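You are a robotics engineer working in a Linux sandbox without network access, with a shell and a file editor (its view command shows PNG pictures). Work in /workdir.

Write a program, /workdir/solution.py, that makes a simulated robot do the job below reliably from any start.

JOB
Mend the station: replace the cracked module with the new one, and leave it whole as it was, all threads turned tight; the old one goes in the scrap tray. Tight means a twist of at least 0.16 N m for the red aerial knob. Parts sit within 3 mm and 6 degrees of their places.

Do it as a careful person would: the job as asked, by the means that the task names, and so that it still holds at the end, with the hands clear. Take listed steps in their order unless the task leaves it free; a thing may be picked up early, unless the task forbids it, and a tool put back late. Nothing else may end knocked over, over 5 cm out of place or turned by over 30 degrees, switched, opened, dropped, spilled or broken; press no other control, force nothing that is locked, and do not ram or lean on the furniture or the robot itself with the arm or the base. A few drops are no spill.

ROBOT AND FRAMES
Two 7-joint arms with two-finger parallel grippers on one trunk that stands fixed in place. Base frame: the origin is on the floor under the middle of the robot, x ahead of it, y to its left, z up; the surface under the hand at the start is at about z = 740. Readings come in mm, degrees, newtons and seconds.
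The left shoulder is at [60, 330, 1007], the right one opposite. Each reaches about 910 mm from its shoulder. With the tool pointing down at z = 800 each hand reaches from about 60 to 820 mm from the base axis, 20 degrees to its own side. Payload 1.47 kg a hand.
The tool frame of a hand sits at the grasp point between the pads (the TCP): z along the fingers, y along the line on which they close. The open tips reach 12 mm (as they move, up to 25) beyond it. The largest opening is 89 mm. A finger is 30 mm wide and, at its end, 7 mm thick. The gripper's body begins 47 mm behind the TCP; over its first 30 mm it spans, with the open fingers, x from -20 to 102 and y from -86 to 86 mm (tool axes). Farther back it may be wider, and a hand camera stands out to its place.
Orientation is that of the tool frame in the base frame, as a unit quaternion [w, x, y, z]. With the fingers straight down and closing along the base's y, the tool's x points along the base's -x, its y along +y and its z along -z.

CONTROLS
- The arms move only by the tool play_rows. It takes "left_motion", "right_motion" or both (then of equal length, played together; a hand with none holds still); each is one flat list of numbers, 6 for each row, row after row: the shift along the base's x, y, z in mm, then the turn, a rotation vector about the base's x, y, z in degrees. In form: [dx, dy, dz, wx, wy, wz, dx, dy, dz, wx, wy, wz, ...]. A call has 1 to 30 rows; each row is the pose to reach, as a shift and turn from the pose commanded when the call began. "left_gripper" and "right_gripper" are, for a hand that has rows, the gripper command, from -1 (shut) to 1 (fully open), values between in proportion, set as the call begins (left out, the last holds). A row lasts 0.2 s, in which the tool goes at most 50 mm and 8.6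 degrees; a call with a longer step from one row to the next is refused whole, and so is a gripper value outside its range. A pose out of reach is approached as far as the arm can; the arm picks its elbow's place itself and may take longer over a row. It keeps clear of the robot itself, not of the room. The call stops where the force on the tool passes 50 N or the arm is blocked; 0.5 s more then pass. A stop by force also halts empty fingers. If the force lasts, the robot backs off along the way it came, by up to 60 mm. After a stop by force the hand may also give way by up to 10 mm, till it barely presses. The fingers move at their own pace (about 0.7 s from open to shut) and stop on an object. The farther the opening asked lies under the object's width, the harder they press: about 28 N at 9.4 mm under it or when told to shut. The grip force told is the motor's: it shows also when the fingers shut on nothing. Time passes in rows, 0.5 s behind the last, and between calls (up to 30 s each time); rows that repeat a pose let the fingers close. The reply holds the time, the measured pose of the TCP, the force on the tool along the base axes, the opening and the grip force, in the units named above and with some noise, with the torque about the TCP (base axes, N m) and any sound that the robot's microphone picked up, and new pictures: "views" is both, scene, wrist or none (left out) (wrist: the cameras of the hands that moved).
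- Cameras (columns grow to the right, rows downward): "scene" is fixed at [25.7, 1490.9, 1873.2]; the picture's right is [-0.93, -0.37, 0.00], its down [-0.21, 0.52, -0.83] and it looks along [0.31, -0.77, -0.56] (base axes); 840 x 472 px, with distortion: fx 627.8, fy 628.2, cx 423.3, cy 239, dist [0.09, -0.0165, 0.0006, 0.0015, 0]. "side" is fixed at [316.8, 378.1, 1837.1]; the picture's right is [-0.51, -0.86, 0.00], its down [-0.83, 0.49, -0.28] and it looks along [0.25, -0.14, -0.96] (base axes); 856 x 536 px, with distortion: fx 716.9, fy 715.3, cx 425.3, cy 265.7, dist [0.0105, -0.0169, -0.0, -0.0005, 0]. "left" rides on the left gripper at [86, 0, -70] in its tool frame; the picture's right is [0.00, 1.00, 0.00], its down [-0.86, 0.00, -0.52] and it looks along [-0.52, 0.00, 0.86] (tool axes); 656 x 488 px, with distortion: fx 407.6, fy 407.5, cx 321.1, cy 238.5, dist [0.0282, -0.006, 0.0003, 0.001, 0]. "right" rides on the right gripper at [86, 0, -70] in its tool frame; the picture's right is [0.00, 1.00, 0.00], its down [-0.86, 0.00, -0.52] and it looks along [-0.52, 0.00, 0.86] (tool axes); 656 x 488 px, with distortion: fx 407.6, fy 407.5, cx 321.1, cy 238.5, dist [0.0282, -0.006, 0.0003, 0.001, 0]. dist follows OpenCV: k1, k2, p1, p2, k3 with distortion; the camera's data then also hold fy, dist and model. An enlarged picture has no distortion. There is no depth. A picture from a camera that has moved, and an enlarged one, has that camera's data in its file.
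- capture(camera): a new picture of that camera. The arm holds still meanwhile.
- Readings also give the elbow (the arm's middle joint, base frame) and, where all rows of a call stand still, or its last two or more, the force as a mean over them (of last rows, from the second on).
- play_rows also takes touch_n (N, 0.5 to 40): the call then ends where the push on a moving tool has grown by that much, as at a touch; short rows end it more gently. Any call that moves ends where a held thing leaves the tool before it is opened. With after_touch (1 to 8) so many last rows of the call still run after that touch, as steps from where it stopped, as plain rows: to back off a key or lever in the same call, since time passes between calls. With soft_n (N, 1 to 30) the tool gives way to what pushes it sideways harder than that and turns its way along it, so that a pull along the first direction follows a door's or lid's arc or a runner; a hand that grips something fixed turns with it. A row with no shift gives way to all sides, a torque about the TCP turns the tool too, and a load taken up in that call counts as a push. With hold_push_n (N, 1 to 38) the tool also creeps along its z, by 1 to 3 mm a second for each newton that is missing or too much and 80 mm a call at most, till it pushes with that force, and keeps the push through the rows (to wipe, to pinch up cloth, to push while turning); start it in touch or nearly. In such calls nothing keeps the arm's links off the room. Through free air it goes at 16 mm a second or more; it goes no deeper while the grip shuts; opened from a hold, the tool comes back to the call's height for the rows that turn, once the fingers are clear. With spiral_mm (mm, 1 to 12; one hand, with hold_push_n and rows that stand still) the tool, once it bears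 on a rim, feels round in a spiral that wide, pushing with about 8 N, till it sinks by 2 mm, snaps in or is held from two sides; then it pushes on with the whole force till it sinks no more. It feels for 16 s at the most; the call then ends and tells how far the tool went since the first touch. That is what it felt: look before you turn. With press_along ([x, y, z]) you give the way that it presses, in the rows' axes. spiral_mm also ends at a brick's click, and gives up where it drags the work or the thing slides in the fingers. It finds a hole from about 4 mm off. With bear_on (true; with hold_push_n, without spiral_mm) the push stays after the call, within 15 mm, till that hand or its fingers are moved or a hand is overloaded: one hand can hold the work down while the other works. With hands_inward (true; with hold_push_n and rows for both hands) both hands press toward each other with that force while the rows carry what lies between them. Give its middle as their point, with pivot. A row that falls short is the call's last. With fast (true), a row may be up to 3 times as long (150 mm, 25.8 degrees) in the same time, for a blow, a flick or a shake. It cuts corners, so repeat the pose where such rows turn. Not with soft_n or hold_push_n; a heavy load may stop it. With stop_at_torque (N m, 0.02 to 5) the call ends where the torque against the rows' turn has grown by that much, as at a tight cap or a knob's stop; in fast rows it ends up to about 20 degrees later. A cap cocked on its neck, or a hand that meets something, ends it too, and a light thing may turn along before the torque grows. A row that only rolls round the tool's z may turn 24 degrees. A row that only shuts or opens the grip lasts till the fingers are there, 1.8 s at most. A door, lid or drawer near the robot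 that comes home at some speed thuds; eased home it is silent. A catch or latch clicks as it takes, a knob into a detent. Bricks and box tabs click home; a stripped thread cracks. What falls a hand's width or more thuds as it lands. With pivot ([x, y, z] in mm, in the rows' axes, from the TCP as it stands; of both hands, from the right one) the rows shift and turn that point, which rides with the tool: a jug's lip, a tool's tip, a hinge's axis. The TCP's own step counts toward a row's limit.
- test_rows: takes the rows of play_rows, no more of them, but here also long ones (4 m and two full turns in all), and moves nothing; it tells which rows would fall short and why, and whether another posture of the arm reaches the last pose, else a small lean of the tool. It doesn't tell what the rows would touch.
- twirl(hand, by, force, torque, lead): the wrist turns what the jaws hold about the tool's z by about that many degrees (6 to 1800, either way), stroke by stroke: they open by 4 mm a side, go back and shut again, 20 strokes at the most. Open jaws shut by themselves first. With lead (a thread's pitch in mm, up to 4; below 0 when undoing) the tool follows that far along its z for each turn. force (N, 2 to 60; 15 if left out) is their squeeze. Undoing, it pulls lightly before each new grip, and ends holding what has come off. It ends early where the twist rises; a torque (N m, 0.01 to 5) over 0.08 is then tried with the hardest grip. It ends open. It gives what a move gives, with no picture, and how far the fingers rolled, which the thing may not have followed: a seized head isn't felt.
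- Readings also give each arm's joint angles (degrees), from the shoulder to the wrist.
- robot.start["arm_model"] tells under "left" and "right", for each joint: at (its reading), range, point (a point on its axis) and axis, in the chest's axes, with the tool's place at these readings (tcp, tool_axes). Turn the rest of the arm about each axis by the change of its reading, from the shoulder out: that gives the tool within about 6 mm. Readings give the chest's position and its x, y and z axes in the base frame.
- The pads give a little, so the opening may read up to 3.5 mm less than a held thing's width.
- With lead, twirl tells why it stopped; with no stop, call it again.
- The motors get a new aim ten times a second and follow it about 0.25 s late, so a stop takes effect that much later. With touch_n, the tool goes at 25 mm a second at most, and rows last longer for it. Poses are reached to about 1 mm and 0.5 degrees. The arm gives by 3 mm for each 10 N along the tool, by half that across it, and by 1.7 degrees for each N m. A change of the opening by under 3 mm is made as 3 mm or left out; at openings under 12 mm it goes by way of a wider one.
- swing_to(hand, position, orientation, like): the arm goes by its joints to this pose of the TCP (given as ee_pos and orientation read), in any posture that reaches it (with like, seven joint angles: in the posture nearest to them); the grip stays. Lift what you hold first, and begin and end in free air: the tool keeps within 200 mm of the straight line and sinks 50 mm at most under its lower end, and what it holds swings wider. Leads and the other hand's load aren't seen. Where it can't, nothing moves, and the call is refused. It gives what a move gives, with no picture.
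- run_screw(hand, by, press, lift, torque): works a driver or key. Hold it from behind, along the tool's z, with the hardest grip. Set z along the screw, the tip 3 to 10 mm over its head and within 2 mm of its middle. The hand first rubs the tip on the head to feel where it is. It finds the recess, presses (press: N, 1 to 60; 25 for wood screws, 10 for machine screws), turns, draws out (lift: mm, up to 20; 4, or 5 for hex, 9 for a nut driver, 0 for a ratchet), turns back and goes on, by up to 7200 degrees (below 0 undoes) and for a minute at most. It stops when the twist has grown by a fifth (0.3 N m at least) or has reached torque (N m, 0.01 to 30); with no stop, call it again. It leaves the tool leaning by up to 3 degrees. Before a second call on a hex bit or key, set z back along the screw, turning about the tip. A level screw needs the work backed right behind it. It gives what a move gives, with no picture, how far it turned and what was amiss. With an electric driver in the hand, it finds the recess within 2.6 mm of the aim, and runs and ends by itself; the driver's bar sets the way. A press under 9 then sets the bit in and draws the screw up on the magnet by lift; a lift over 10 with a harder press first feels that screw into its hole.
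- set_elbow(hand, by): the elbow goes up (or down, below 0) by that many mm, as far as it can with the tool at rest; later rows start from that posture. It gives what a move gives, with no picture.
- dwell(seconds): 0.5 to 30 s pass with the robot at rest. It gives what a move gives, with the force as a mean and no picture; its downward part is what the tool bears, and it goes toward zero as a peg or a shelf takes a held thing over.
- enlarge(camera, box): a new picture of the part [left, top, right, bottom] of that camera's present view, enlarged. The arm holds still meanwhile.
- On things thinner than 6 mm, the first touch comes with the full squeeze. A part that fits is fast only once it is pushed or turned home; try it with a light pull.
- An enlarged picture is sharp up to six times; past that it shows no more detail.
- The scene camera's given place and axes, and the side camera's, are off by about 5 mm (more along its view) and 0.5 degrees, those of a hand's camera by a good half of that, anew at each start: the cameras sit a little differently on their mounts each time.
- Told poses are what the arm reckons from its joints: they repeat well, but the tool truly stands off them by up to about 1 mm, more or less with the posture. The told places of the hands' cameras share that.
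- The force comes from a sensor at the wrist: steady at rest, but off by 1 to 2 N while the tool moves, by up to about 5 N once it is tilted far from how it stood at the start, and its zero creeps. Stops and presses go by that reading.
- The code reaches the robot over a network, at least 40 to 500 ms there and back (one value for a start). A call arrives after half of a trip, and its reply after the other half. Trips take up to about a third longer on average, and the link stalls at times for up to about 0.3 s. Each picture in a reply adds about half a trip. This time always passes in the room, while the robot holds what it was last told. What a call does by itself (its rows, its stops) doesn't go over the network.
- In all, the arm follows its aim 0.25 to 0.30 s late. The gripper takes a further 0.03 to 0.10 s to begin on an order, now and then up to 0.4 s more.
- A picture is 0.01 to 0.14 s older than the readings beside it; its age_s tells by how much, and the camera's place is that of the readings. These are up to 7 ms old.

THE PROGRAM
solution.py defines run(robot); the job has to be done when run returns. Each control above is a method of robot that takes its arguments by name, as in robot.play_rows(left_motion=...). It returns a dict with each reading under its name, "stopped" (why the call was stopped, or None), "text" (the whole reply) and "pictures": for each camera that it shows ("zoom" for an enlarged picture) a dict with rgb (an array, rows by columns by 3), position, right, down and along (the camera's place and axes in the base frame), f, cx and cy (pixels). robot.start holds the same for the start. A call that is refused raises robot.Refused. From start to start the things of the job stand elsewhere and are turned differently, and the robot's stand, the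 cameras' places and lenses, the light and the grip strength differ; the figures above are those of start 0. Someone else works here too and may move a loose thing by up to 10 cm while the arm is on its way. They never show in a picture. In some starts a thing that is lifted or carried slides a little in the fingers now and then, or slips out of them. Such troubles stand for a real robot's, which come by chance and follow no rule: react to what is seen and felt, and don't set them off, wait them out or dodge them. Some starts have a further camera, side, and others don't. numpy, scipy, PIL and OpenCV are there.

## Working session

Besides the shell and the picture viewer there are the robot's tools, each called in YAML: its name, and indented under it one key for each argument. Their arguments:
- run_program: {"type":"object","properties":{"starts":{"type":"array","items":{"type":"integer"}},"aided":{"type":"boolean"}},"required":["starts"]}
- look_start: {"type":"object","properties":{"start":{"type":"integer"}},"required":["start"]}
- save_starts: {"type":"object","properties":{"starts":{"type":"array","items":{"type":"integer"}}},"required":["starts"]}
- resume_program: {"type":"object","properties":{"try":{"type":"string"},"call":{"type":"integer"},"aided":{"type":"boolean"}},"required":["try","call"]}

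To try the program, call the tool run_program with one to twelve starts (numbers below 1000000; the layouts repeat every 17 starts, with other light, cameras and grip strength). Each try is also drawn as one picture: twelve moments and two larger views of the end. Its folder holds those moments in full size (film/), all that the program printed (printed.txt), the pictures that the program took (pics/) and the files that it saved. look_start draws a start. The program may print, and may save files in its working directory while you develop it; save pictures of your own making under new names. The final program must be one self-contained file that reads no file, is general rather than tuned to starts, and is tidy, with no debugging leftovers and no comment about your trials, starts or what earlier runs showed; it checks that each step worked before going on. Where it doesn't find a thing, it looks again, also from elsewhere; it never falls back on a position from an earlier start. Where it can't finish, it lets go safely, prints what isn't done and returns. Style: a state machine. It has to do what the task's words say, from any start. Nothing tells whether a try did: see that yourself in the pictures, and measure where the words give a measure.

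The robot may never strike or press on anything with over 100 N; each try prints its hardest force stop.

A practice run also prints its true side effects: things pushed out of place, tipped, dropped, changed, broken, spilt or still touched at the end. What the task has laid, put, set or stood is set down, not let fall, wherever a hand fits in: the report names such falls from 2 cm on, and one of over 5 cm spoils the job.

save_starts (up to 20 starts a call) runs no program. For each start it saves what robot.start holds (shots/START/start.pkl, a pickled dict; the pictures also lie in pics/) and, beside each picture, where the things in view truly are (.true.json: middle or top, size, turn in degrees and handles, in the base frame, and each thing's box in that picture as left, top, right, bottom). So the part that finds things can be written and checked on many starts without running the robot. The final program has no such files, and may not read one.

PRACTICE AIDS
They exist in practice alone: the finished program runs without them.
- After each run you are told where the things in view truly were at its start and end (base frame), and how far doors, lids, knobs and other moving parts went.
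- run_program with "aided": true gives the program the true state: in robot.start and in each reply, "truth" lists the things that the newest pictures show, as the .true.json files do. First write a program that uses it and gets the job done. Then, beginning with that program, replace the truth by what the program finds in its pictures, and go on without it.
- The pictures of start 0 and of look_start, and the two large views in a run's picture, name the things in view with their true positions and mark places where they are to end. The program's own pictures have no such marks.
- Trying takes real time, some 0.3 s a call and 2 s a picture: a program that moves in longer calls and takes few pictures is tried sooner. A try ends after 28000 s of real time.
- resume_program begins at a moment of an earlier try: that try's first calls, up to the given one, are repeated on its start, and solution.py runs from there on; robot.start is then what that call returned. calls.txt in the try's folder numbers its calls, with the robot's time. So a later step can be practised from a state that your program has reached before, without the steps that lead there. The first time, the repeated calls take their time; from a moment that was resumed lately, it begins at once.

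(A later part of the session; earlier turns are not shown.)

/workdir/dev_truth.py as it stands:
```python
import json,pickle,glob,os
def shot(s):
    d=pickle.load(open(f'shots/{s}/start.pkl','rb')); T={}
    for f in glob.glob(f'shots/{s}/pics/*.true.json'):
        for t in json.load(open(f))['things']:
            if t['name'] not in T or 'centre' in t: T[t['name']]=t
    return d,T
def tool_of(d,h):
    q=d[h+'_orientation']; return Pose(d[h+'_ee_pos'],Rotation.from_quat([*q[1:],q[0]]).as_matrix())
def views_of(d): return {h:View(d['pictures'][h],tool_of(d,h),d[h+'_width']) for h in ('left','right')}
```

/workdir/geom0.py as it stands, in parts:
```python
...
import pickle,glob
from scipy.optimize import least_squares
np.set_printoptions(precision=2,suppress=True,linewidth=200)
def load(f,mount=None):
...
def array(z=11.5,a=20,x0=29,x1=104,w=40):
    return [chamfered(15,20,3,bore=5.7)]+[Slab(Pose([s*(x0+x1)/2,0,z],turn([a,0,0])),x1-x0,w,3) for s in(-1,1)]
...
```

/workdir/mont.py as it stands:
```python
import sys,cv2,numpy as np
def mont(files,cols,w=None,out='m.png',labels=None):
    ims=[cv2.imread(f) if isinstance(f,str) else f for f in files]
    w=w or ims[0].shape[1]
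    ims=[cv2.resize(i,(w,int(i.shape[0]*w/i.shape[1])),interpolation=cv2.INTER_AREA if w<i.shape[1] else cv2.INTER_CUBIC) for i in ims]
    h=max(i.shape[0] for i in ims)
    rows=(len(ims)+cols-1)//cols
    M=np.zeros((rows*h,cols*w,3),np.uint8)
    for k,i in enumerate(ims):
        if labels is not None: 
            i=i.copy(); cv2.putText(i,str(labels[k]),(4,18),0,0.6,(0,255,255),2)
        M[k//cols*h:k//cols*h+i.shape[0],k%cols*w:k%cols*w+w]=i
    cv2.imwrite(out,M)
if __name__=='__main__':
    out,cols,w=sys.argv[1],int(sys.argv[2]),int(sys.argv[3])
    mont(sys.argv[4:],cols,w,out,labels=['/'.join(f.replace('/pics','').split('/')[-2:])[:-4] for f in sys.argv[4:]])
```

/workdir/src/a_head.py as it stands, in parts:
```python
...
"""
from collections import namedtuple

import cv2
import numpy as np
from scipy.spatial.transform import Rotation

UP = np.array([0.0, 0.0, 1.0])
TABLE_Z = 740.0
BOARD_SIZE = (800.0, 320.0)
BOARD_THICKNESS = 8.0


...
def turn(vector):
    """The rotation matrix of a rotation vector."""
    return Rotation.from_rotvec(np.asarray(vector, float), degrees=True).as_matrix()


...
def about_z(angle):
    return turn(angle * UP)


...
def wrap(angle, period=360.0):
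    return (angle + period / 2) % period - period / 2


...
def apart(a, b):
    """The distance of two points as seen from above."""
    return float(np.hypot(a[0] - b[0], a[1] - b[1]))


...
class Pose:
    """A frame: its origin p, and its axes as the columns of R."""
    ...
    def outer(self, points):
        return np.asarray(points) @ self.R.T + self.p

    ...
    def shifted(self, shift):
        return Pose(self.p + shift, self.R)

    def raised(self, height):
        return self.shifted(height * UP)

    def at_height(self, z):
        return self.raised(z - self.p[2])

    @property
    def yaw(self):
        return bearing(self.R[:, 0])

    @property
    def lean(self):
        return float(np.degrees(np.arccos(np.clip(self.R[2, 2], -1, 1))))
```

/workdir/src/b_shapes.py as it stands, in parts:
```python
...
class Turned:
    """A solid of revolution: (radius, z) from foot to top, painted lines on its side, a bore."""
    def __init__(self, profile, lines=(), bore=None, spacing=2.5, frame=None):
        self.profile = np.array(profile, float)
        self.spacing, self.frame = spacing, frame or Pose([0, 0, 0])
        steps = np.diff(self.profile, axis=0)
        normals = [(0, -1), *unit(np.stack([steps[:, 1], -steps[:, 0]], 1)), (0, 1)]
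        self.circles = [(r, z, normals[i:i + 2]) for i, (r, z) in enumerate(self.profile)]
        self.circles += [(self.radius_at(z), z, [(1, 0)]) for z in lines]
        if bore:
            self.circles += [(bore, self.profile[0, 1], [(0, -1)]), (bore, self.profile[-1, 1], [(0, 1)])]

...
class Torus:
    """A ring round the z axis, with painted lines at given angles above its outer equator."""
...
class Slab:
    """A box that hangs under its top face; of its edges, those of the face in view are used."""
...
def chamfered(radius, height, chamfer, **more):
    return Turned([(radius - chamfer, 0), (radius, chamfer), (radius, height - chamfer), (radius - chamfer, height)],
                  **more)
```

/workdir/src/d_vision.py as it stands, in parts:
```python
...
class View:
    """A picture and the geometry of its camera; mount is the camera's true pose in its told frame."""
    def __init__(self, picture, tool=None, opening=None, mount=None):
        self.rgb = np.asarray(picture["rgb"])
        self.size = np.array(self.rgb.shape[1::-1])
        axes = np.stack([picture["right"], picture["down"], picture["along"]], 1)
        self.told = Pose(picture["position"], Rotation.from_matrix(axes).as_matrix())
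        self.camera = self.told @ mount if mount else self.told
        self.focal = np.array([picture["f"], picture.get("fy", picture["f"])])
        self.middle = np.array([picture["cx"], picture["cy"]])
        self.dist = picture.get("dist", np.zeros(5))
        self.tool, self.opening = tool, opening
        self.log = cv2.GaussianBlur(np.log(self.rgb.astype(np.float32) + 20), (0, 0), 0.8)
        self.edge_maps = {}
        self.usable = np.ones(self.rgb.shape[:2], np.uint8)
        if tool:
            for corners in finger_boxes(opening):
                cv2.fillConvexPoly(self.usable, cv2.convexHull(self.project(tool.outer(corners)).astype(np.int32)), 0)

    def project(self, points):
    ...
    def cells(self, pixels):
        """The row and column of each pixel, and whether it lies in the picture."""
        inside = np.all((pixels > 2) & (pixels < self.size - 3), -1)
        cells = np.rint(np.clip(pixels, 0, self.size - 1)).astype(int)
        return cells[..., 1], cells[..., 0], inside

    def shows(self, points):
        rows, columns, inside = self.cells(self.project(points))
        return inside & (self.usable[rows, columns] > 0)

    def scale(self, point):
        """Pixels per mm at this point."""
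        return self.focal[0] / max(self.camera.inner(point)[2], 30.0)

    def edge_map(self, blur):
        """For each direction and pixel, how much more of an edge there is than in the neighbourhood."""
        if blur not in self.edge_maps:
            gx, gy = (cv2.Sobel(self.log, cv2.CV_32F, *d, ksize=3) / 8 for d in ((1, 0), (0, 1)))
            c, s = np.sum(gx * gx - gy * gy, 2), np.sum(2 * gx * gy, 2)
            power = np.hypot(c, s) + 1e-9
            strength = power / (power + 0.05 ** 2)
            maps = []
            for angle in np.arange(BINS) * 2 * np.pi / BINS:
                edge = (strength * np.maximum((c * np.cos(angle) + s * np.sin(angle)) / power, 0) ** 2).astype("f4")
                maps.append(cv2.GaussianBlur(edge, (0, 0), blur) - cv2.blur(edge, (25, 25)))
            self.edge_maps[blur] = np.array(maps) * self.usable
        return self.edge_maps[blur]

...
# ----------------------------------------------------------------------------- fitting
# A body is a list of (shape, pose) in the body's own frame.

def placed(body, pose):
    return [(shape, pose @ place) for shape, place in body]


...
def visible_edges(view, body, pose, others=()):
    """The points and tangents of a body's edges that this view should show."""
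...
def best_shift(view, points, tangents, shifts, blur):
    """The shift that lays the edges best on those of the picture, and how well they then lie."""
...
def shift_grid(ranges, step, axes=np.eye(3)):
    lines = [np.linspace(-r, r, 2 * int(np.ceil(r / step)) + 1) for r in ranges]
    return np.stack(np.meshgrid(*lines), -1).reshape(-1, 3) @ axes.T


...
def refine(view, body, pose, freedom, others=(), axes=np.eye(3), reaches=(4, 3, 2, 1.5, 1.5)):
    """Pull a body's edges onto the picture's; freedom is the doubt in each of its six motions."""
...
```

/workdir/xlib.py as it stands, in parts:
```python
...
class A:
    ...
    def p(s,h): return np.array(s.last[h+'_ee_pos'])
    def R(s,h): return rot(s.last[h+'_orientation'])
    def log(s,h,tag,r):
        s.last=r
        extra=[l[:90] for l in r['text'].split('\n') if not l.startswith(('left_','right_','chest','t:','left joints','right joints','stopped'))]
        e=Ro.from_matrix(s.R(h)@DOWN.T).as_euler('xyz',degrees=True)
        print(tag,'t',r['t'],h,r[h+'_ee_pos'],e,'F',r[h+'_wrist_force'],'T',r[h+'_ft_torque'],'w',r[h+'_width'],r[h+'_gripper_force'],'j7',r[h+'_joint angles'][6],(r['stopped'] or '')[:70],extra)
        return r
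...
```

View /workdir/v/a.png

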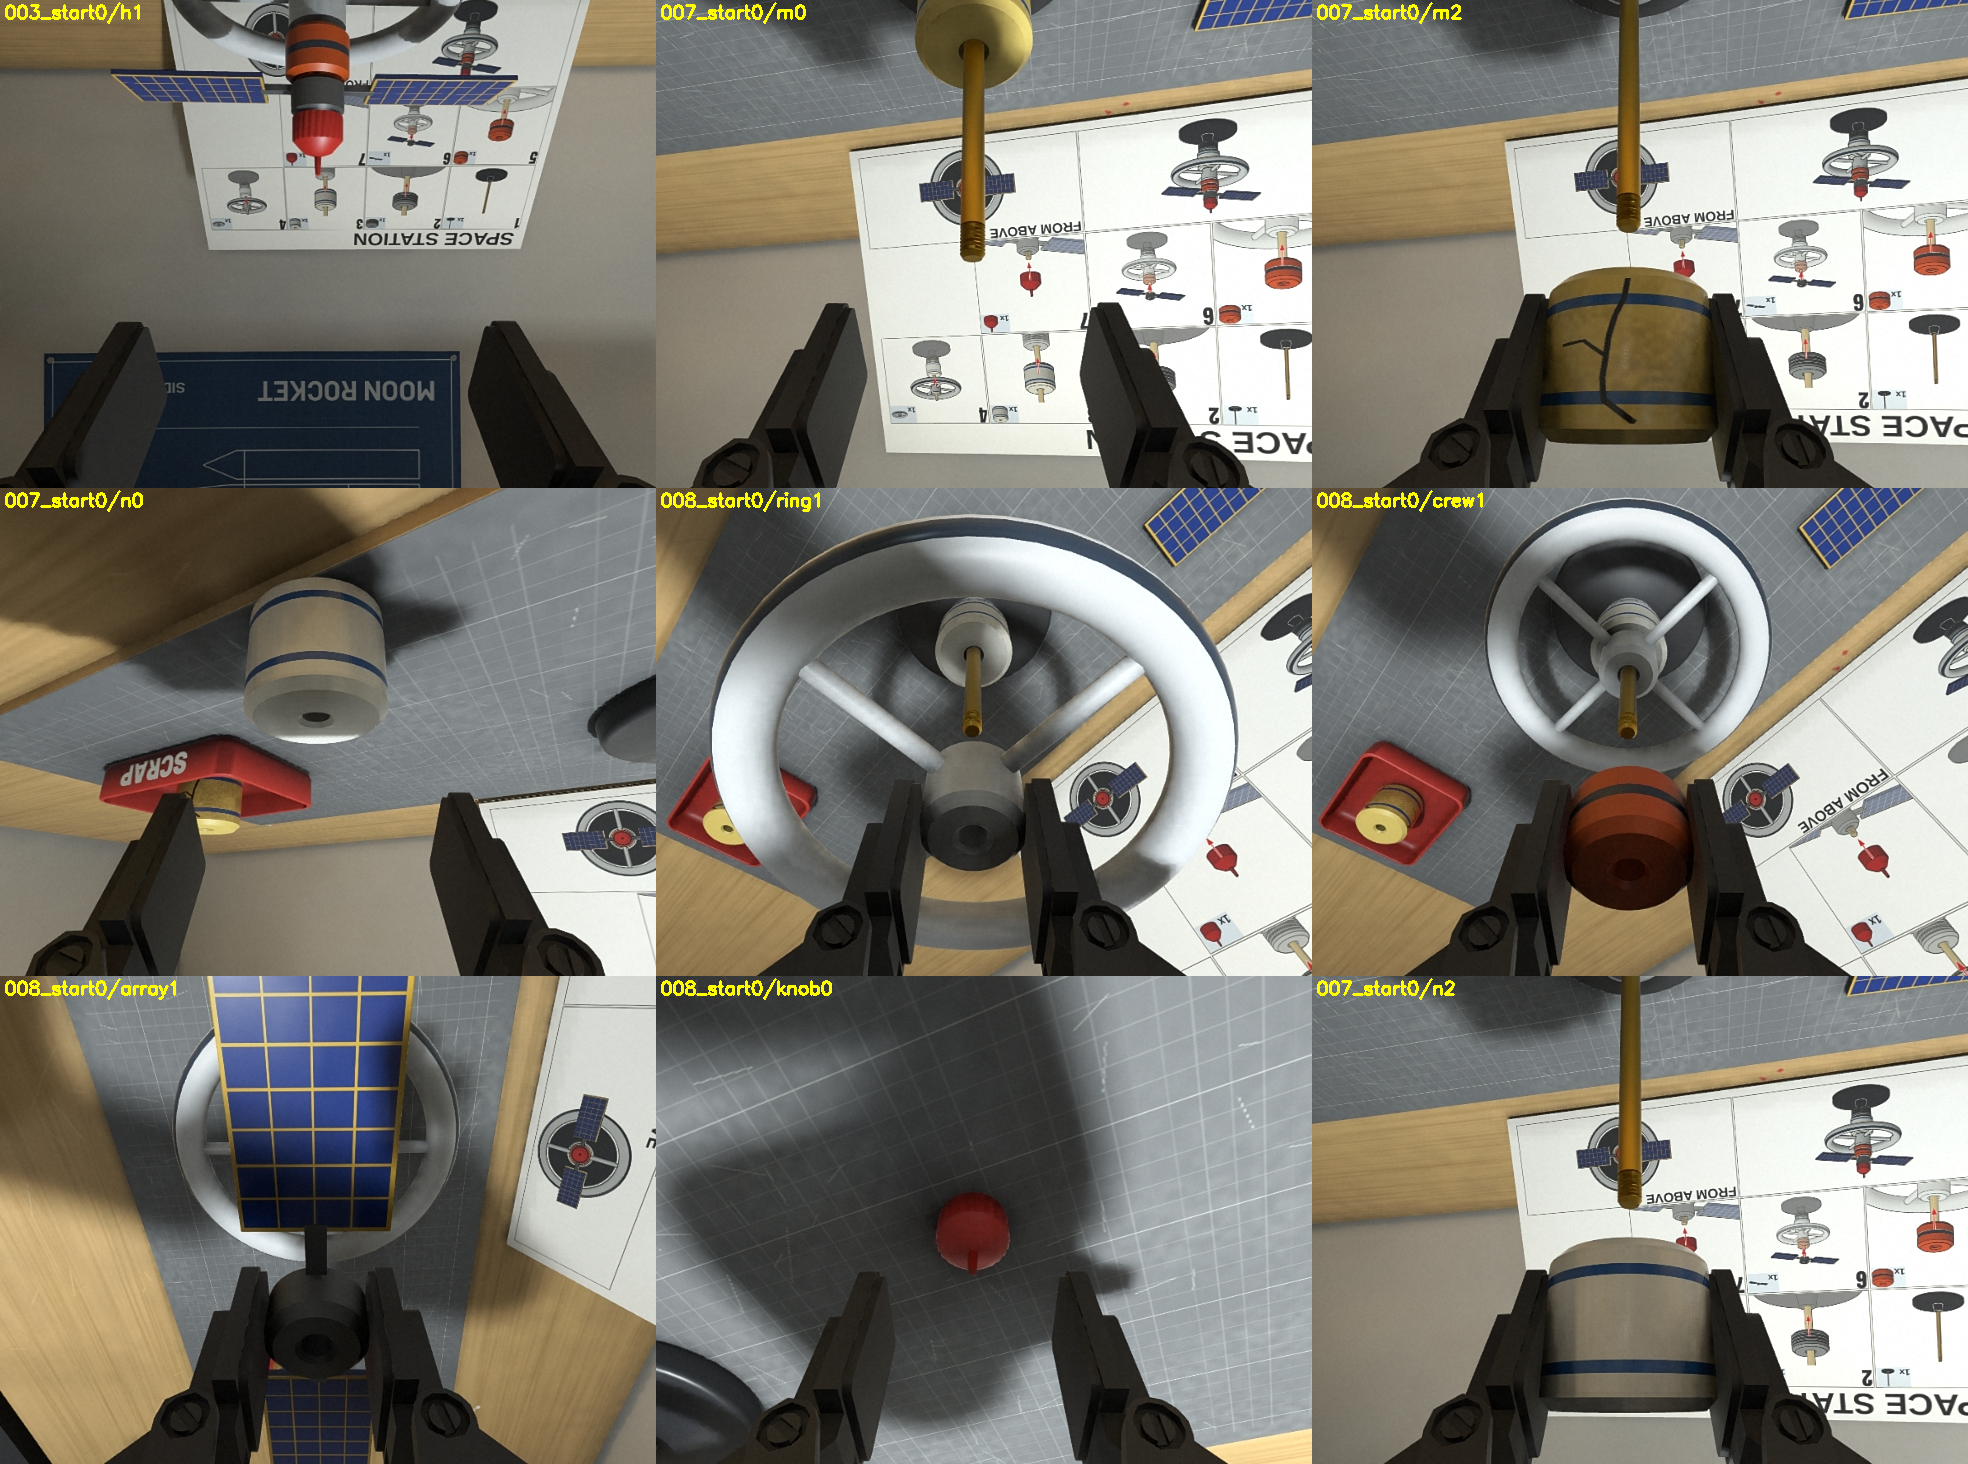

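```bash
cd /workdir; cat > src/c_parts.py <<'E'
# ----------------------------------------------------------------------------- the things of the job
# Each has its own frame: the origin in the middle of its foot, z up.

@dataclass(eq=False)
class Part:
    name: str
    shapes: list
    core: np.ndarray        # points inside it, where a picture must show its paint
    hue: float              # of that paint; None for white and grey
    radius: float
    height: float
    period: float = 0       # the turn after which it looks the same again; 0 for a round part
    seat: float = 0         # the height of its foot over the foot of the stand
    width: float = 0        # where it is gripped
    hold: float = 0         # the height at which the pads take it
    jaws: tuple = tuple(range(0, 360, 10))    # the headings at which the fingers fit
    pitches: tuple = (0,)   # the leans of the hand with which it can go on the rod


def loop(radius, z, count=8):
    return np.array([about_z(angle) @ [radius, 0, z] for angle in np.arange(count) * 360 / count])


def spoke(angle):
    shape = Turned([(3.5, 16), (3.5, 63)], spacing=2.0, frame=Pose([0, 0, 9], about_z(angle) @ turn([0, 90, 0])))
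    shape.circles = []
    return shape


def module(name, hue):
    shape = chamfered(23, 40, 3, lines=(7.65, 10.3, 29.5, 32.1), bore=BORE)
    return Part(name, [shape], loop(13, 22), hue, 23, 40, seat=58, width=46, hold=23.7, pitches=(35,))


BORE, ROD_TIP, PITCH = 5.9, 185.0, 1.5
RED, ORANGE, YELLOW, BLUE = -7, -33, -70, 107

STAND = Part("stand", [Turned([(60, 0), (60, 12), (59, 13)], spacing=5), Turned([(12, 14), (9, 36)]),
                       Turned([(3.8, 36), (3.8, 182.5), (2.9, ROD_TIP)])], loop(45, 7), None, 60, 13)
ENGINE = Part("engine", [chamfered(20, 22, 3, bore=BORE)], loop(10, 11), None, 20, 22, seat=36)
CRACKED, NEW = module("cracked module", YELLOW), module("new module", None)
RING = Part("habitat ring", [chamfered(16, 30, 3, bore=BORE), Torus(72, 9, 9, (18, 54)), *map(spoke, range(0, 360, 90))],
            loop(70, 9), None, 81, 30, period=90, seat=98, width=32, hold=31, jaws=(45, 135, 225, 315), pitches=(0, 12))
CREW = Part("crew module", [chamfered(18, 26, 3, lines=(11, 15), bore=BORE)], loop(11, 19), ORANGE, 18, 26,
            seat=128, width=36, hold=15.5)
ARRAY = Part("solar array", [chamfered(15, 20, 3, bore=BORE), *(Slab(Pose([x, 0, 5.5]), 75, 40, 2.5) for x in (-66.5, 66.5))],
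             np.array([[x, y, 5] for x in (-85, -48, 48, 85) for y in (-5, 5)]), BLUE, 106, 20,
             period=180, seat=154, width=30, hold=15, jaws=(0, 180))
KNOB = Part("aerial knob", [Turned([(14, 0), (14, 14), (6.4, 20.5)], spacing=1.5), Turned([(1.9, 22), (1.35, 32.5)])],
            loop(7, 9), RED, 14, 33, seat=174, width=28, hold=15)
TRAY = Part("scrap tray", [Slab(Pose([0, 0, 26]), 120, 100, 26), Slab(Pose([0, 0, 0]), 120, 100, 0)],
            np.array([[x, y, 13] for x in (-45, 0, 45) for y in (-35, 0, 35)]), RED, 75, 26, period=180)
TRAY_FLOOR = 4.0

BROKEN = [STAND, ENGINE, CRACKED, RING, CREW, ARRAY, KNOB]
MENDED = [STAND, ENGINE, NEW, RING, CREW, ARRAY, KNOB]


E
python3 - <<'E'
import re
s=open('src/a_head.py').read()
s=s.replace("from collections import namedtuple\n","from collections import namedtuple\nfrom dataclasses import dataclass\n").replace("from scipy.spatial.transform import Rotation","from scipy.optimize import least_squares\nfrom scipy.spatial.transform import Rotation")
s=s.replace("TABLE_Z = 740.0\nBOARD_SIZE = (800.0, 320.0)\nBOARD_THICKNESS = 8.0\n","TABLE_Z, BOARD_Z = 740.0, 748.0\n")
s=s.replace("""    @property
    def yaw(self):""","""    def turned(self, angle):
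        return Pose(self.p, about_z(angle) @ self.R)

    @property
    def yaw(self):""")
s=s.replace("""        return float(np.degrees(np.arccos(np.clip(self.R[2, 2], -1, 1))))

""","""        return float(np.degrees(np.arccos(np.clip(self.R[2, 2], -1, 1))))


ORIGIN = Pose([0, 0, 0])

""")
open('src/a_head.py','w').write(s+"\n")
s=open('src/b_shapes.py').read()
s=s.replace("frame or Pose([0, 0, 0])","frame or ORIGIN")
open('src/b_shapes.py','w').write(s+"\n")
s=open('src/d_vision.py').read()
s=s.replace("""        self.edge_maps = {}
""","""        self.tint = self.log[..., [0, 2]] - self.log[..., [1]]
        self.edge_maps = {}
""")
s=s.replace("""    def edge_map(self, blur):""","""    def painted(self, points, hue):
        \"\"\"Whether the picture shows paint of this hue at each point.\"\"\"
        rows, columns, inside = self.cells(self.project(points))
        red, blue = np.moveaxis(self.tint[rows, columns], -1, 0)
        if hue is None:
            match = np.hypot(red, blue) < 0.25
        else:
            match = (np.hypot(red, blue) > 0.2) & (np.abs(wrap(np.degrees(np.arctan2(blue, red)) - hue)) < 20)
        return match & inside & (self.usable[rows, columns] > 0)

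    def edge_map(self, blur):""")
s=s.replace("# A body is a list of (shape, pose) in the body's own frame.","# A body is a list of (part, pose) in the body's own frame.")
s=s.replace("""def placed(body, pose):
    return [(shape, pose @ place) for shape, place in body]
""","""def alone(part):
    return [(part, ORIGIN)]


def placed(body, pose):
    return [(shape, pose @ place) for part, place in body for shape in part.shapes]
""")
s+='''def paint_share(view, body, pose, shifts=np.zeros((1, 3))):
    """For each shift of a body, the share of its paint that the picture shows in the right places."""
    coloured = [(part, place) for part, place in body if part.hue is not None] or body
    return np.mean([view.painted((pose @ place).outer(part.core) + shifts[:, None], part.hue).mean(1)
                    for part, place in coloured], 0)


def candidates(view, body, guess, radius, turns=(0,), others=()):
    """Rough poses of a body up to radius beside the guess, the best first and no two in one place."""
    found, grid = [], shift_grid((radius, radius, 0), 6)
    for angle in turns:
        pose = guess.turned(angle)
        likely = grid[paint_share(view, body, pose, grid) >= 0.45]
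        tiles = np.rint(likely / 80)
        for tile in np.unique(tiles, axis=0):
            inside = likely[np.all(tiles == tile, 1)]
            middle = pose.shifted((inside.min(0) + inside.max(0)) / 2)
            points, tangents = visible_edges(view, body, middle, others)
            if len(points) >= 20:
                shifts = shift_grid(np.ptp(inside, axis=0) / 2 + [3, 3, 0], 2.5 / view.scale(middle.p))
                shift, score = best_shift(view, points, tangents, shifts, 2.0)
                found.append((score * paint_share(view, body, middle.shifted(shift))[0] ** 0.5, middle.shifted(shift)))
    poses = [pose for score, pose in sorted(found, key=lambda entry: -entry[0])]
    return [pose for i, pose in enumerate(poses) if all(apart(pose.p, better.p) > 15 for better in poses[:i])]


'''
open('src/d_vision.py','w').write(s)
E
cat > dev_geom.py <<'E'
import glob as _g
for _f in sorted(_g.glob('src/[a-e]_*.py')): exec(open(_f).read())
np.set_printoptions(precision=2,suppress=True,linewidth=200)
exec(open('dev_truth.py').read())
from mont import mont
import time
def load(f,mount=None):
    d=pickle.load(open(glob.glob('runs/%s_*/%s.pkl'%tuple(f.split('/')))[0],'rb')); return View(d['pic'],Pose(d['p'],d['R']),d['w'],mount)
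def draw(view,pts,scale=1,im=None):
    im=cv2.resize(view.rgb[:,:,::-1].copy(),None,fx=scale,fy=scale,interpolation=cv2.INTER_CUBIC) if im is None else im
    for u in view.project(pts): cv2.circle(im,tuple(np.rint(((u+.5)*scale-.5)*8).astype(int)),6,(0,255,0),-1,cv2.LINE_AA,3)
    return im
E
cat > /tmp/t2.py <<'E'
exec(open('dev_geom.py').read())
import sys
FULL=[(p,Pose([0,0,p.seat])) for p in BROKEN]
for s in map(int,sys.argv[1:]):
    d,T=shot(s)
    for h,v in views_of(d).items():
        out=f'{s} {h:5}'
        for name,body,z,turns,fr in (('station stand',FULL,748,np.arange(0,180,12),[5,5,1,.1,.1,8]),('scrap tray',alone(TRAY),746,np.arange(0,180,12),[5,5,3,2,2,8]),('new module',alone(NEW),745,[0],[5,5,3,8,8,0])):
            t=time.time(); C=candidates(v,body,Pose([600,50,z]),450,turns)
            tp=T[name].get('centre',T[name].get('top'))
            out+=f' | {name[:4]} {time.time()-t:.1f}s vis {v.shows(np.array([tp]))[0]:d}'
            for c in C[:3]:
                f=refine(v,body,c,fr); out+=f' [{apart(f.pose.p,tp):.0f} q{f.quality:.2f} p{paint_share(v,body,f.pose)[0]:.1f}'+(f' y{wrap(f.pose.yaw-T[name]["yaw"],180):.0f}]' if len(turns)>1 else f' t{f.pose.lean:.0f}/{T[name]["tilt"]}]')
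        print(out,flush=True)
E
(python3 /tmp/t2.py 17 18 19 20 21 22 23 24 25 26 > /tmp/o1 &  python3 /tmp/t2.py 27 28 29 30 31 32 33 34 35 36 > /tmp/o2; wait); cat /tmp/o1 /tmp/o2
```

```text
17 left  | stat 3.3s vis 1 [5 q0.74 p0.7 y0] | scra 1.0s vis 1 [3 q0.52 p0.6 y5] [56 q0.50 p0.7 y2] [345 q0.44 p0.2 y85] | new  1.4s vis 1 [5 q0.63 p1.0 t1/0] [281 q0.51 p0.4 t7/0] [559 q0.39 p1.0 t3/0]
17 right | stat 18.0s vis 1 [4 q0.67 p0.8 y0] [29 q0.32 p0.6 y-50] [340 q0.16 p0.5 y-65] | scra 1.8s vis 1 [6 q0.51 p1.0 y1] [48 q0.42 p0.7 y-3] [61 q0.47 p0.6 y-90] | new  1.3s vis 1 [3 q0.60 p1.0 t2/0] [552 q0.33 p1.0 t4/0] [495 q0.23 p1.0 t10/0]
18 left  | stat 8.0s vis 1 [2 q0.67 p0.8 y-1] | scra 1.7s vis 1 [10 q0.82 p0.9 y-2] [69 q0.32 p0.4 y-28] [28 q0.29 p0.9 y-40] | new  1.7s vis 1 [7 q0.63 p1.0 t5/0] [493 q0.38 p1.0 t3/0] [258 q0.51 p1.0 t3/0]
18 right | stat 7.8s vis 1 [337 q0.18 p0.5 y14] [394 q0.18 p0.4 y39] [365 q0.19 p0.4 y52] | scra 1.4s vis 1 [9 q0.65 p1.0 y-1] [56 q0.34 p0.6 y88] [61 q0.49 p0.4 y90] | new  1.3s vis 1 [5 q0.62 p1.0 t5/0] [139 q0.28 p1.0 t1/0] [296 q0.46 p0.9 t3/0]
19 left  | stat 5.6s vis 1 [6 q0.67 p0.6 y-7] [27 q0.36 p0.4 y19] | scra 0.5s vis 0 [275 q0.42 p0.3 y24] | new  1.1s vis 0 [680 q0.41 p1.0 t8/0] [458 q0.51 p1.0 t3/0] [359 q0.40 p1.0 t2/0]
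19 right | stat 5.4s vis 1 [3 q0.75 p0.5 y1] | scra 1.2s vis 1 [3 q0.67 p1.0 y0] [37 q0.47 p0.7 y1] [60 q0.26 p0.6 y4] | new  1.1s vis 1 [1 q0.61 p1.0 t1/0] [392 q0.34 p1.0 t5/0] [263 q0.28 p1.0 t3/0]
20 left  | stat 4.2s vis 1 [2 q0.56 p0.7 y9] | scra 1.2s vis 1 [3 q0.54 p1.0 y0] [19 q0.55 p0.9 y-90] [28 q0.48 p0.9 y0] | new  1.3s vis 1 [6 q0.54 p1.0 t12/14] [619 q0.38 p1.0 t3/14] [132 q0.43 p1.0 t4/14]
20 right | stat 2.5s vis 1 [264 q0.20 p0.3 y-7] [8 q0.26 p0.3 y-28] | scra 1.4s vis 1 [3 q0.78 p1.0 y-1] [44 q0.45 p0.7 y-0] [60 q0.40 p0.7 y-2] | new  1.0s vis 1 [2 q0.57 p1.0 t10/14] [151 q0.29 p1.0 t8/14] [197 q0.32 p1.0 t8/14]
21 left  | stat 7.4s vis 1 [3 q0.72 p0.7 y0] | scra 1.3s vis 1 [7 q0.80 p0.7 y-1] [59 q0.28 p0.7 y-7] [63 q0.30 p0.6 y40] | new  1.7s vis 1 [3 q0.61 p1.0 t1/0] [525 q0.40 p1.0 t2/0] [27 q0.39 p1.0 t1/0]
21 right | stat 3.5s vis 1 [261 q0.17 p0.4 y-42] [276 q0.16 p0.4 y-53] [309 q0.14 p0.4 y-5] | scra 1.5s vis 1 [6 q0.53 p1.0 y2] [35 q0.37 p0.7 y3] [57 q0.32 p0.7 y-89] | new  1.1s vis 1 [4 q0.58 p1.0 t4/0] [274 q0.44 p1.0 t5/0] [141 q0.33 p1.0 t6/0]
22 left  | stat 5.9s vis 1 [1 q0.63 p0.8 y-1] | scra 1.3s vis 1 [11 q0.61 p0.9 y-2] [60 q0.39 p0.6 y-90] [38 q0.32 p0.7 y-3] | new  1.2s vis 1 [5 q0.58 p1.0 t5/0] [568 q0.40 p1.0 t5/0] [184 q0.43 p1.0 t4/0]
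22 right | stat 6.7s vis 1 [4 q0.81 p0.4 y-1] [25 q0.38 p0.5 y82] | scra 1.5s vis 1 [7 q0.61 p1.0 y-2] [43 q0.50 p0.7 y-1] [44 q0.36 p0.7 y-5] | new  1.3s vis 1 [5 q0.60 p1.0 t1/0] [460 q0.63 p0.4 t4/0] [373 q0.54 p0.9 t4/0]
23 left  | stat 5.6s vis 1 [3 q0.68 p0.8 y0] | scra 1.0s vis 1 [2 q0.62 p1.0 y1] [47 q0.35 p0.7 y5] [28 q0.43 p0.8 y4] | new  1.1s vis 1 [2 q0.63 p1.0 t4/0] [489 q0.41 p1.0 t5/0] [246 q0.48 p1.0 t3/0]
23 right | stat 16.2s vis 1 [3 q0.66 p0.5 y0] [313 q0.20 p0.5 y47] [296 q0.19 p0.4 y-62] | scra 1.1s vis 1 [5 q0.65 p1.0 y1] [52 q0.39 p0.6 y89] [20 q0.36 p1.0 y6] | new  0.8s vis 1 [1 q0.52 p1.0 t6/0] [249 q0.36 p1.0 t2/0] [207 q0.30 p1.0 t5/0]
24 left  | stat 3.9s vis 1 [2 q0.74 p0.8 y0] [416 q0.32 p0.3 y22] [394 q0.15 p0.4 y-60] | scra 0.9s vis 1 [7 q0.61 p0.9 y2] [27 q0.56 p0.6 y49] [15 q0.60 p0.8 y1] | new  1.3s vis 1 [4 q0.63 p1.0 t1/0] [226 q0.40 p1.0 t8/0] [26 q0.43 p1.0 t7/0]
24 right | stat 6.4s vis 0 [385 q0.19 p0.4 y10] [342 q0.18 p0.4 y-1] | scra 1.4s vis 1 [6 q0.63 p1.0 y0] [23 q0.43 p0.7 y0] [53 q0.31 p0.6 y75] | new  1.4s vis 1 [3 q0.61 p1.0 t3/0] [407 q0.51 p0.9 t3/0] [363 q0.47 p1.0 t3/0]
25 left  | stat 6.9s vis 1 [5 q0.72 p0.7 y1] | scra 1.6s vis 1 [7 q0.75 p1.0 y1] [22 q0.65 p0.9 y-0] [23 q0.60 p0.7 y-89] | new  1.6s vis 1 [9 q0.62 p1.0 t7/0] [496 q0.42 p1.0 t5/0] [166 q0.35 p1.0 t4/0]
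25 right | stat 6.7s vis 1 [2 q0.69 p0.6 y0] | scra 1.4s vis 1 [5 q0.71 p1.0 y-0] [47 q0.41 p0.7 y-0] [59 q0.29 p0.6 y52] | new  1.4s vis 1 [1 q0.59 p1.0 t3/0] [280 q0.48 p0.4 t3/0] [518 q0.37 p0.5 t6/0]
26 left  | stat 5.0s vis 1 [4 q0.69 p0.8 y0] | scra 1.2s vis 1 [8 q0.78 p0.7 y-1] [54 q0.29 p0.7 y-11] [365 q0.37 p0.2 y84] | new  1.6s vis 1 [6 q0.65 p1.0 t4/0] [301 q0.35 p1.0 t4/0] [425 q0.47 p0.4 t5/0]
26 right | stat 2.4s vis 0 | scra 1.5s vis 1 [5 q0.56 p1.0 y-1] [34 q0.39 p0.7 y-0] [56 q0.21 p0.6 y23] | new  1.4s vis 1 [1 q0.58 p1.0 t3/0] [208 q0.30 p1.0 t4/0] [415 q0.35 p1.0 t4/0]
27 left  | stat 10.4s vis 1 [2 q0.56 p0.7 y-0] [226 q0.24 p0.6 y-15] [237 q0.24 p0.4 y-15] | scra 1.7s vis 1 [5 q0.54 p1.0 y-2] [28 q0.53 p0.7 y90] [43 q0.37 p0.7 y-2] | new  1.7s vis 1 [5 q0.55 p1.0 t14/14] [615 q0.39 p1.0 t4/14] [15 q0.40 p0.8 t3/14]
27 right | stat 8.3s vis 1 [4 q0.69 p0.7 y-1] [16 q0.29 p0.7 y-75] [290 q0.24 p0.5 y69] | scra 1.8s vis 1 [9 q0.44 p1.0 y-3] [23 q0.56 p0.7 y-89] [27 q0.32 p0.8 y-4] | new  1.8s vis 1 [5 q0.49 p1.0 t7/14] [483 q0.46 p0.6 t4/14] [210 q0.32 p1.0 t5/14]
28 left  | stat 6.4s vis 1 [3 q0.63 p0.8 y-0] [367 q0.13 p0.4 y-68] | scra 1.4s vis 1 [6 q0.82 p1.0 y0] [16 q0.42 p1.0 y-83] [25 q0.60 p1.0 y-0] | new  1.8s vis 1 [3 q0.53 p1.0 t10/11] [271 q0.35 p0.6 t4/11] [628 q0.38 p1.0 t2/11]
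28 right | stat 4.2s vis 1 [4 q0.63 p0.4 y-5] | scra 1.7s vis 1 [7 q0.73 p1.0 y2] [36 q0.45 p0.7 y0] [63 q0.35 p0.7 y0] | new  1.1s vis 1 [6 q0.59 p1.0 t10/11] [402 q0.47 p1.0 t8/11] [305 q0.35 p1.0 t3/11]
29 left  | stat 6.8s vis 1 [5 q0.63 p0.7 y0] [28 q0.34 p0.6 y84] | scra 1.6s vis 1 [8 q0.62 p1.0 y-0] [398 q0.37 p0.3 y64] [36 q0.21 p0.8 y54] | new  1.6s vis 1 [7 q0.43 p1.0 t7/17] [538 q0.44 p0.9 t3/17] [562 q0.38 p1.0 t2/17]
29 right | stat 3.8s vis 1 [2 q0.76 p0.6 y0] | scra 1.3s vis 1 [2 q0.62 p1.0 y2] [30 q0.57 p0.7 y-90] [50 q0.47 p0.7 y-90] | new  1.3s vis 1 [4 q0.55 p1.0 t7/17] [355 q0.49 p1.0 t5/17] [386 q0.54 p0.9 t4/17]
30 left  | stat 2.5s vis 1 [424 q0.19 p0.4 y-14] [432 q0.17 p0.3 y-16] | scra 1.3s vis 1 [13 q0.78 p0.8 y-0] [25 q0.39 p0.8 y59] [53 q0.54 p0.6 y2] | new  1.7s vis 1 [6 q0.75 p1.0 t1/0] [572 q0.46 p1.0 t4/0] [625 q0.59 p0.4 t2/0]
30 right | stat 5.5s vis 1 [271 q0.18 p0.4 y42] [292 q0.20 p0.5 y-37] [244 q0.17 p0.4 y30] | scra 1.4s vis 1 [7 q0.74 p1.0 y-0] [46 q0.38 p0.7 y10] [51 q0.43 p0.7 y-0] | new  1.2s vis 1 [3 q0.56 p1.0 t1/0] [348 q0.47 p1.0 t5/0] [115 q0.30 p1.0 t2/0]
31 left  | stat 7.1s vis 1 [2 q0.73 p0.7 y1] [391 q0.16 p0.4 y-54] [410 q0.17 p0.4 y-59] | scra 1.3s vis 1 [8 q0.70 p1.0 y1] [16 q0.54 p1.0 y-89] [50 q0.51 p0.7 y5] | new  1.2s vis 1 [0 q0.64 p1.0 t1/0] [648 q0.45 p1.0 t6/0] [240 q0.35 p1.0 t2/0]
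31 right | stat 3.9s vis 1 [5 q0.70 p0.6 y-0] | scra 1.3s vis 1 [10 q0.70 p1.0 y-0] [47 q0.50 p0.7 y-1] [41 q0.43 p0.7 y-6] | new  1.1s vis 1 [6 q0.69 p1.0 t1/0] [653 q0.37 p1.0 t5/0] [428 q0.51 p1.0 t6/0]
32 left  | stat 17.7s vis 1 [4 q0.68 p0.5 y1] [188 q0.16 p0.5 y76] [216 q0.16 p0.6 y39] | scra 1.7s vis 1 [4 q0.76 p1.0 y1] [54 q0.37 p0.7 y3] [28 q0.54 p0.7 y-90] | new  1.9s vis 1 [5 q0.63 p1.0 t3/0] [449 q0.36 p1.0 t7/0] [233 q0.40 p1.0 t13/0]
32 right | stat 16.0s vis 1 [1 q0.76 p0.6 y0] [288 q0.24 p0.5 y-70] [260 q0.24 p0.4 y-10] | scra 1.1s vis 1 [4 q0.45 p1.0 y4] [25 q0.56 p0.7 y90] [43 q0.30 p0.7 y4] | new  1.0s vis 1 [2 q0.62 p1.0 t2/0] [310 q0.52 p1.0 t9/0] [172 q0.61 p0.2 t2/0]
33 left  | stat 7.4s vis 1 [3 q0.71 p0.8 y-0] [22 q0.39 p0.8 y15] [283 q0.21 p0.4 y-10] | scra 1.0s vis 1 [4 q0.59 p1.0 y-0] [54 q0.41 p0.7 y1] [47 q0.39 p0.7 y1] | new  1.0s vis 1 [2 q0.58 p1.0 t12/14] [612 q0.42 p1.0 t3/14] [423 q0.43 p1.0 t4/14]
33 right | stat 2.5s vis 1 [11 q0.43 p0.5 y-8] [402 q0.22 p0.5 y76] | scra 1.6s vis 1 [4 q0.78 p1.0 y0] [21 q0.46 p0.7 y-85] [14 q0.58 p0.7 y-87] | new  1.4s vis 1 [1 q0.64 p1.0 t12/14] [343 q0.49 p0.9 t3/14] [381 q0.52 p1.0 t4/14]
34 left  | stat 4.7s vis 1 [5 q0.76 p0.8 y-0] | scra 1.5s vis 1 [4 q0.47 p1.0 y4] [24 q0.73 p0.7 y-90] [39 q0.54 p0.4 y90] | new  1.4s vis 1 [4 q0.64 p1.0 t1/0] [352 q0.55 p1.0 t5/0] [577 q0.46 p1.0 t3/0]
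34 right | stat 4.6s vis 1 [2 q0.78 p0.4 y-0] | scra 1.4s vis 1 [3 q0.45 p1.0 y4] [25 q0.74 p0.7 y-90] [51 q0.38 p0.7 y3] | new  1.2s vis 1 [3 q0.61 p1.0 t3/0] [273 q0.33 p0.8 t4/0] [501 q0.42 p1.0 t7/0]
35 left  | stat 5.2s vis 1 [5 q0.64 p0.8 y-0] [21 q0.29 p0.2 y13] | scra 0.7s vis 0 [35 q0.29 p0.4 y56] [21 q0.33 p0.3 y26] | new  1.6s vis 1 [6 q0.63 p1.0 t6/0] [475 q0.41 p1.0 t2/0] [272 q0.49 p0.9 t6/0]
35 right | stat 2.4s vis 1 | scra 1.6s vis 1 [4 q0.57 p1.0 y-2] [46 q0.39 p0.4 y-89] [48 q0.45 p0.4 y90] | new  1.7s vis 1 [2 q0.55 p1.0 t4/0] [281 q0.43 p0.9 t8/0] [144 q0.27 p1.0 t6/0]
36 left  | stat 5.5s vis 1 [5 q0.62 p0.7 y9] | scra 1.6s vis 1 [6 q0.64 p1.0 y1] [10 q0.55 p1.0 y90] [22 q0.49 p0.7 y2] | new  1.6s vis 1 [5 q0.64 p1.0 t6/0] [392 q0.50 p0.4 t2/0] [480 q0.54 p0.9 t4/0]
36 right | stat 7.9s vis 1 [3 q0.74 p0.2 y-0] [342 q0.21 p0.4 y78] [382 q0.19 p0.4 y-65] | scra 1.5s vis 1 [5 q0.77 p1.0 y-0] [28 q0.68 p0.7 y-90] [31 q0.51 p0.7 y1] | new  1.4s vis 1 [4 q0.69 p1.0 t0/0] [277 q0.34 p1.0 t1/0] [662 q0.49 p0.5 t3/0]
```

```bash
cd /workdir; cat > /tmp/t3.py <<'E'
exec(open('dev_geom.py').read())
ims=[]
def crop(v,im,P,r,s):
    u=(v.project(P)*s).astype(int); r=int(r*v.scale(P)*s); im=cv2.copyMakeBorder(im,r,r,r,r,cv2.BORDER_CONSTANT); return im[u[1]:u[1]+2*r,u[0]:u[0]+2*r]
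for s,h in ((34,'right'),(18,'right'),(27,'right'),(28,'left')):
    d,T=shot(s); v=views_of(d)[h]; t=T['scrap tray']; tp=t.get('centre',t.get('top')); print(t)
    P=Pose([tp[0],tp[1],748 if s!=27 else 744],about_z(t['yaw']))
    ims.append(crop(v,draw(v,visible_edges(v,alone(TRAY),P)[0],4),P.p,100,4))
M=Pose([2.55,-2.5,-1.55],turn([.25,-.14,.23]))
for f in ('007/n0','008/crew1'):
    v=load(f,M); P=Pose([569,-28,748],about_z(-89)); ims.append(crop(v,draw(v,visible_edges(v,alone(TRAY),P)[0],4),P.p,100,4))
mont(ims,3,600,'v/a.png')
E
python3 /tmp/t3.py
```

```text
{'name': 'scrap tray', 'centre': [569.0, -29.0, 761.0], 'size': [120.0, 100.0, 26.0], 'yaw': -90.0, 'tilt': 0, 'foot_top_z': [748.0, 774.0], 'box': [41, 196, 151, 266]}
{'name': 'scrap tray', 'centre': [566.0, -143.0, 761.0], 'size': [120.0, 100.0, 26.0], 'yaw': -91.0, 'tilt': 0, 'foot_top_z': [748.0, 774.0], 'box': [-18, 247, 94, 311]}
{'name': 'scrap tray', 'centre': [423.0, -11.0, 759.0], 'size': [120.0, 100.0, 26.0], 'yaw': 75.0, 'tilt': 5, 'foot_top_z': [740.0, 777.0], 'box': [79, 111, 194, 216]}
{'name': 'scrap tray', 'centre': [604.0, -123.0, 761.0], 'size': [120.0, 100.0, 26.0], 'yaw': 120.0, 'tilt': 0, 'foot_top_z': [748.0, 774.0], 'box': [73, 205, 181, 292]}
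```

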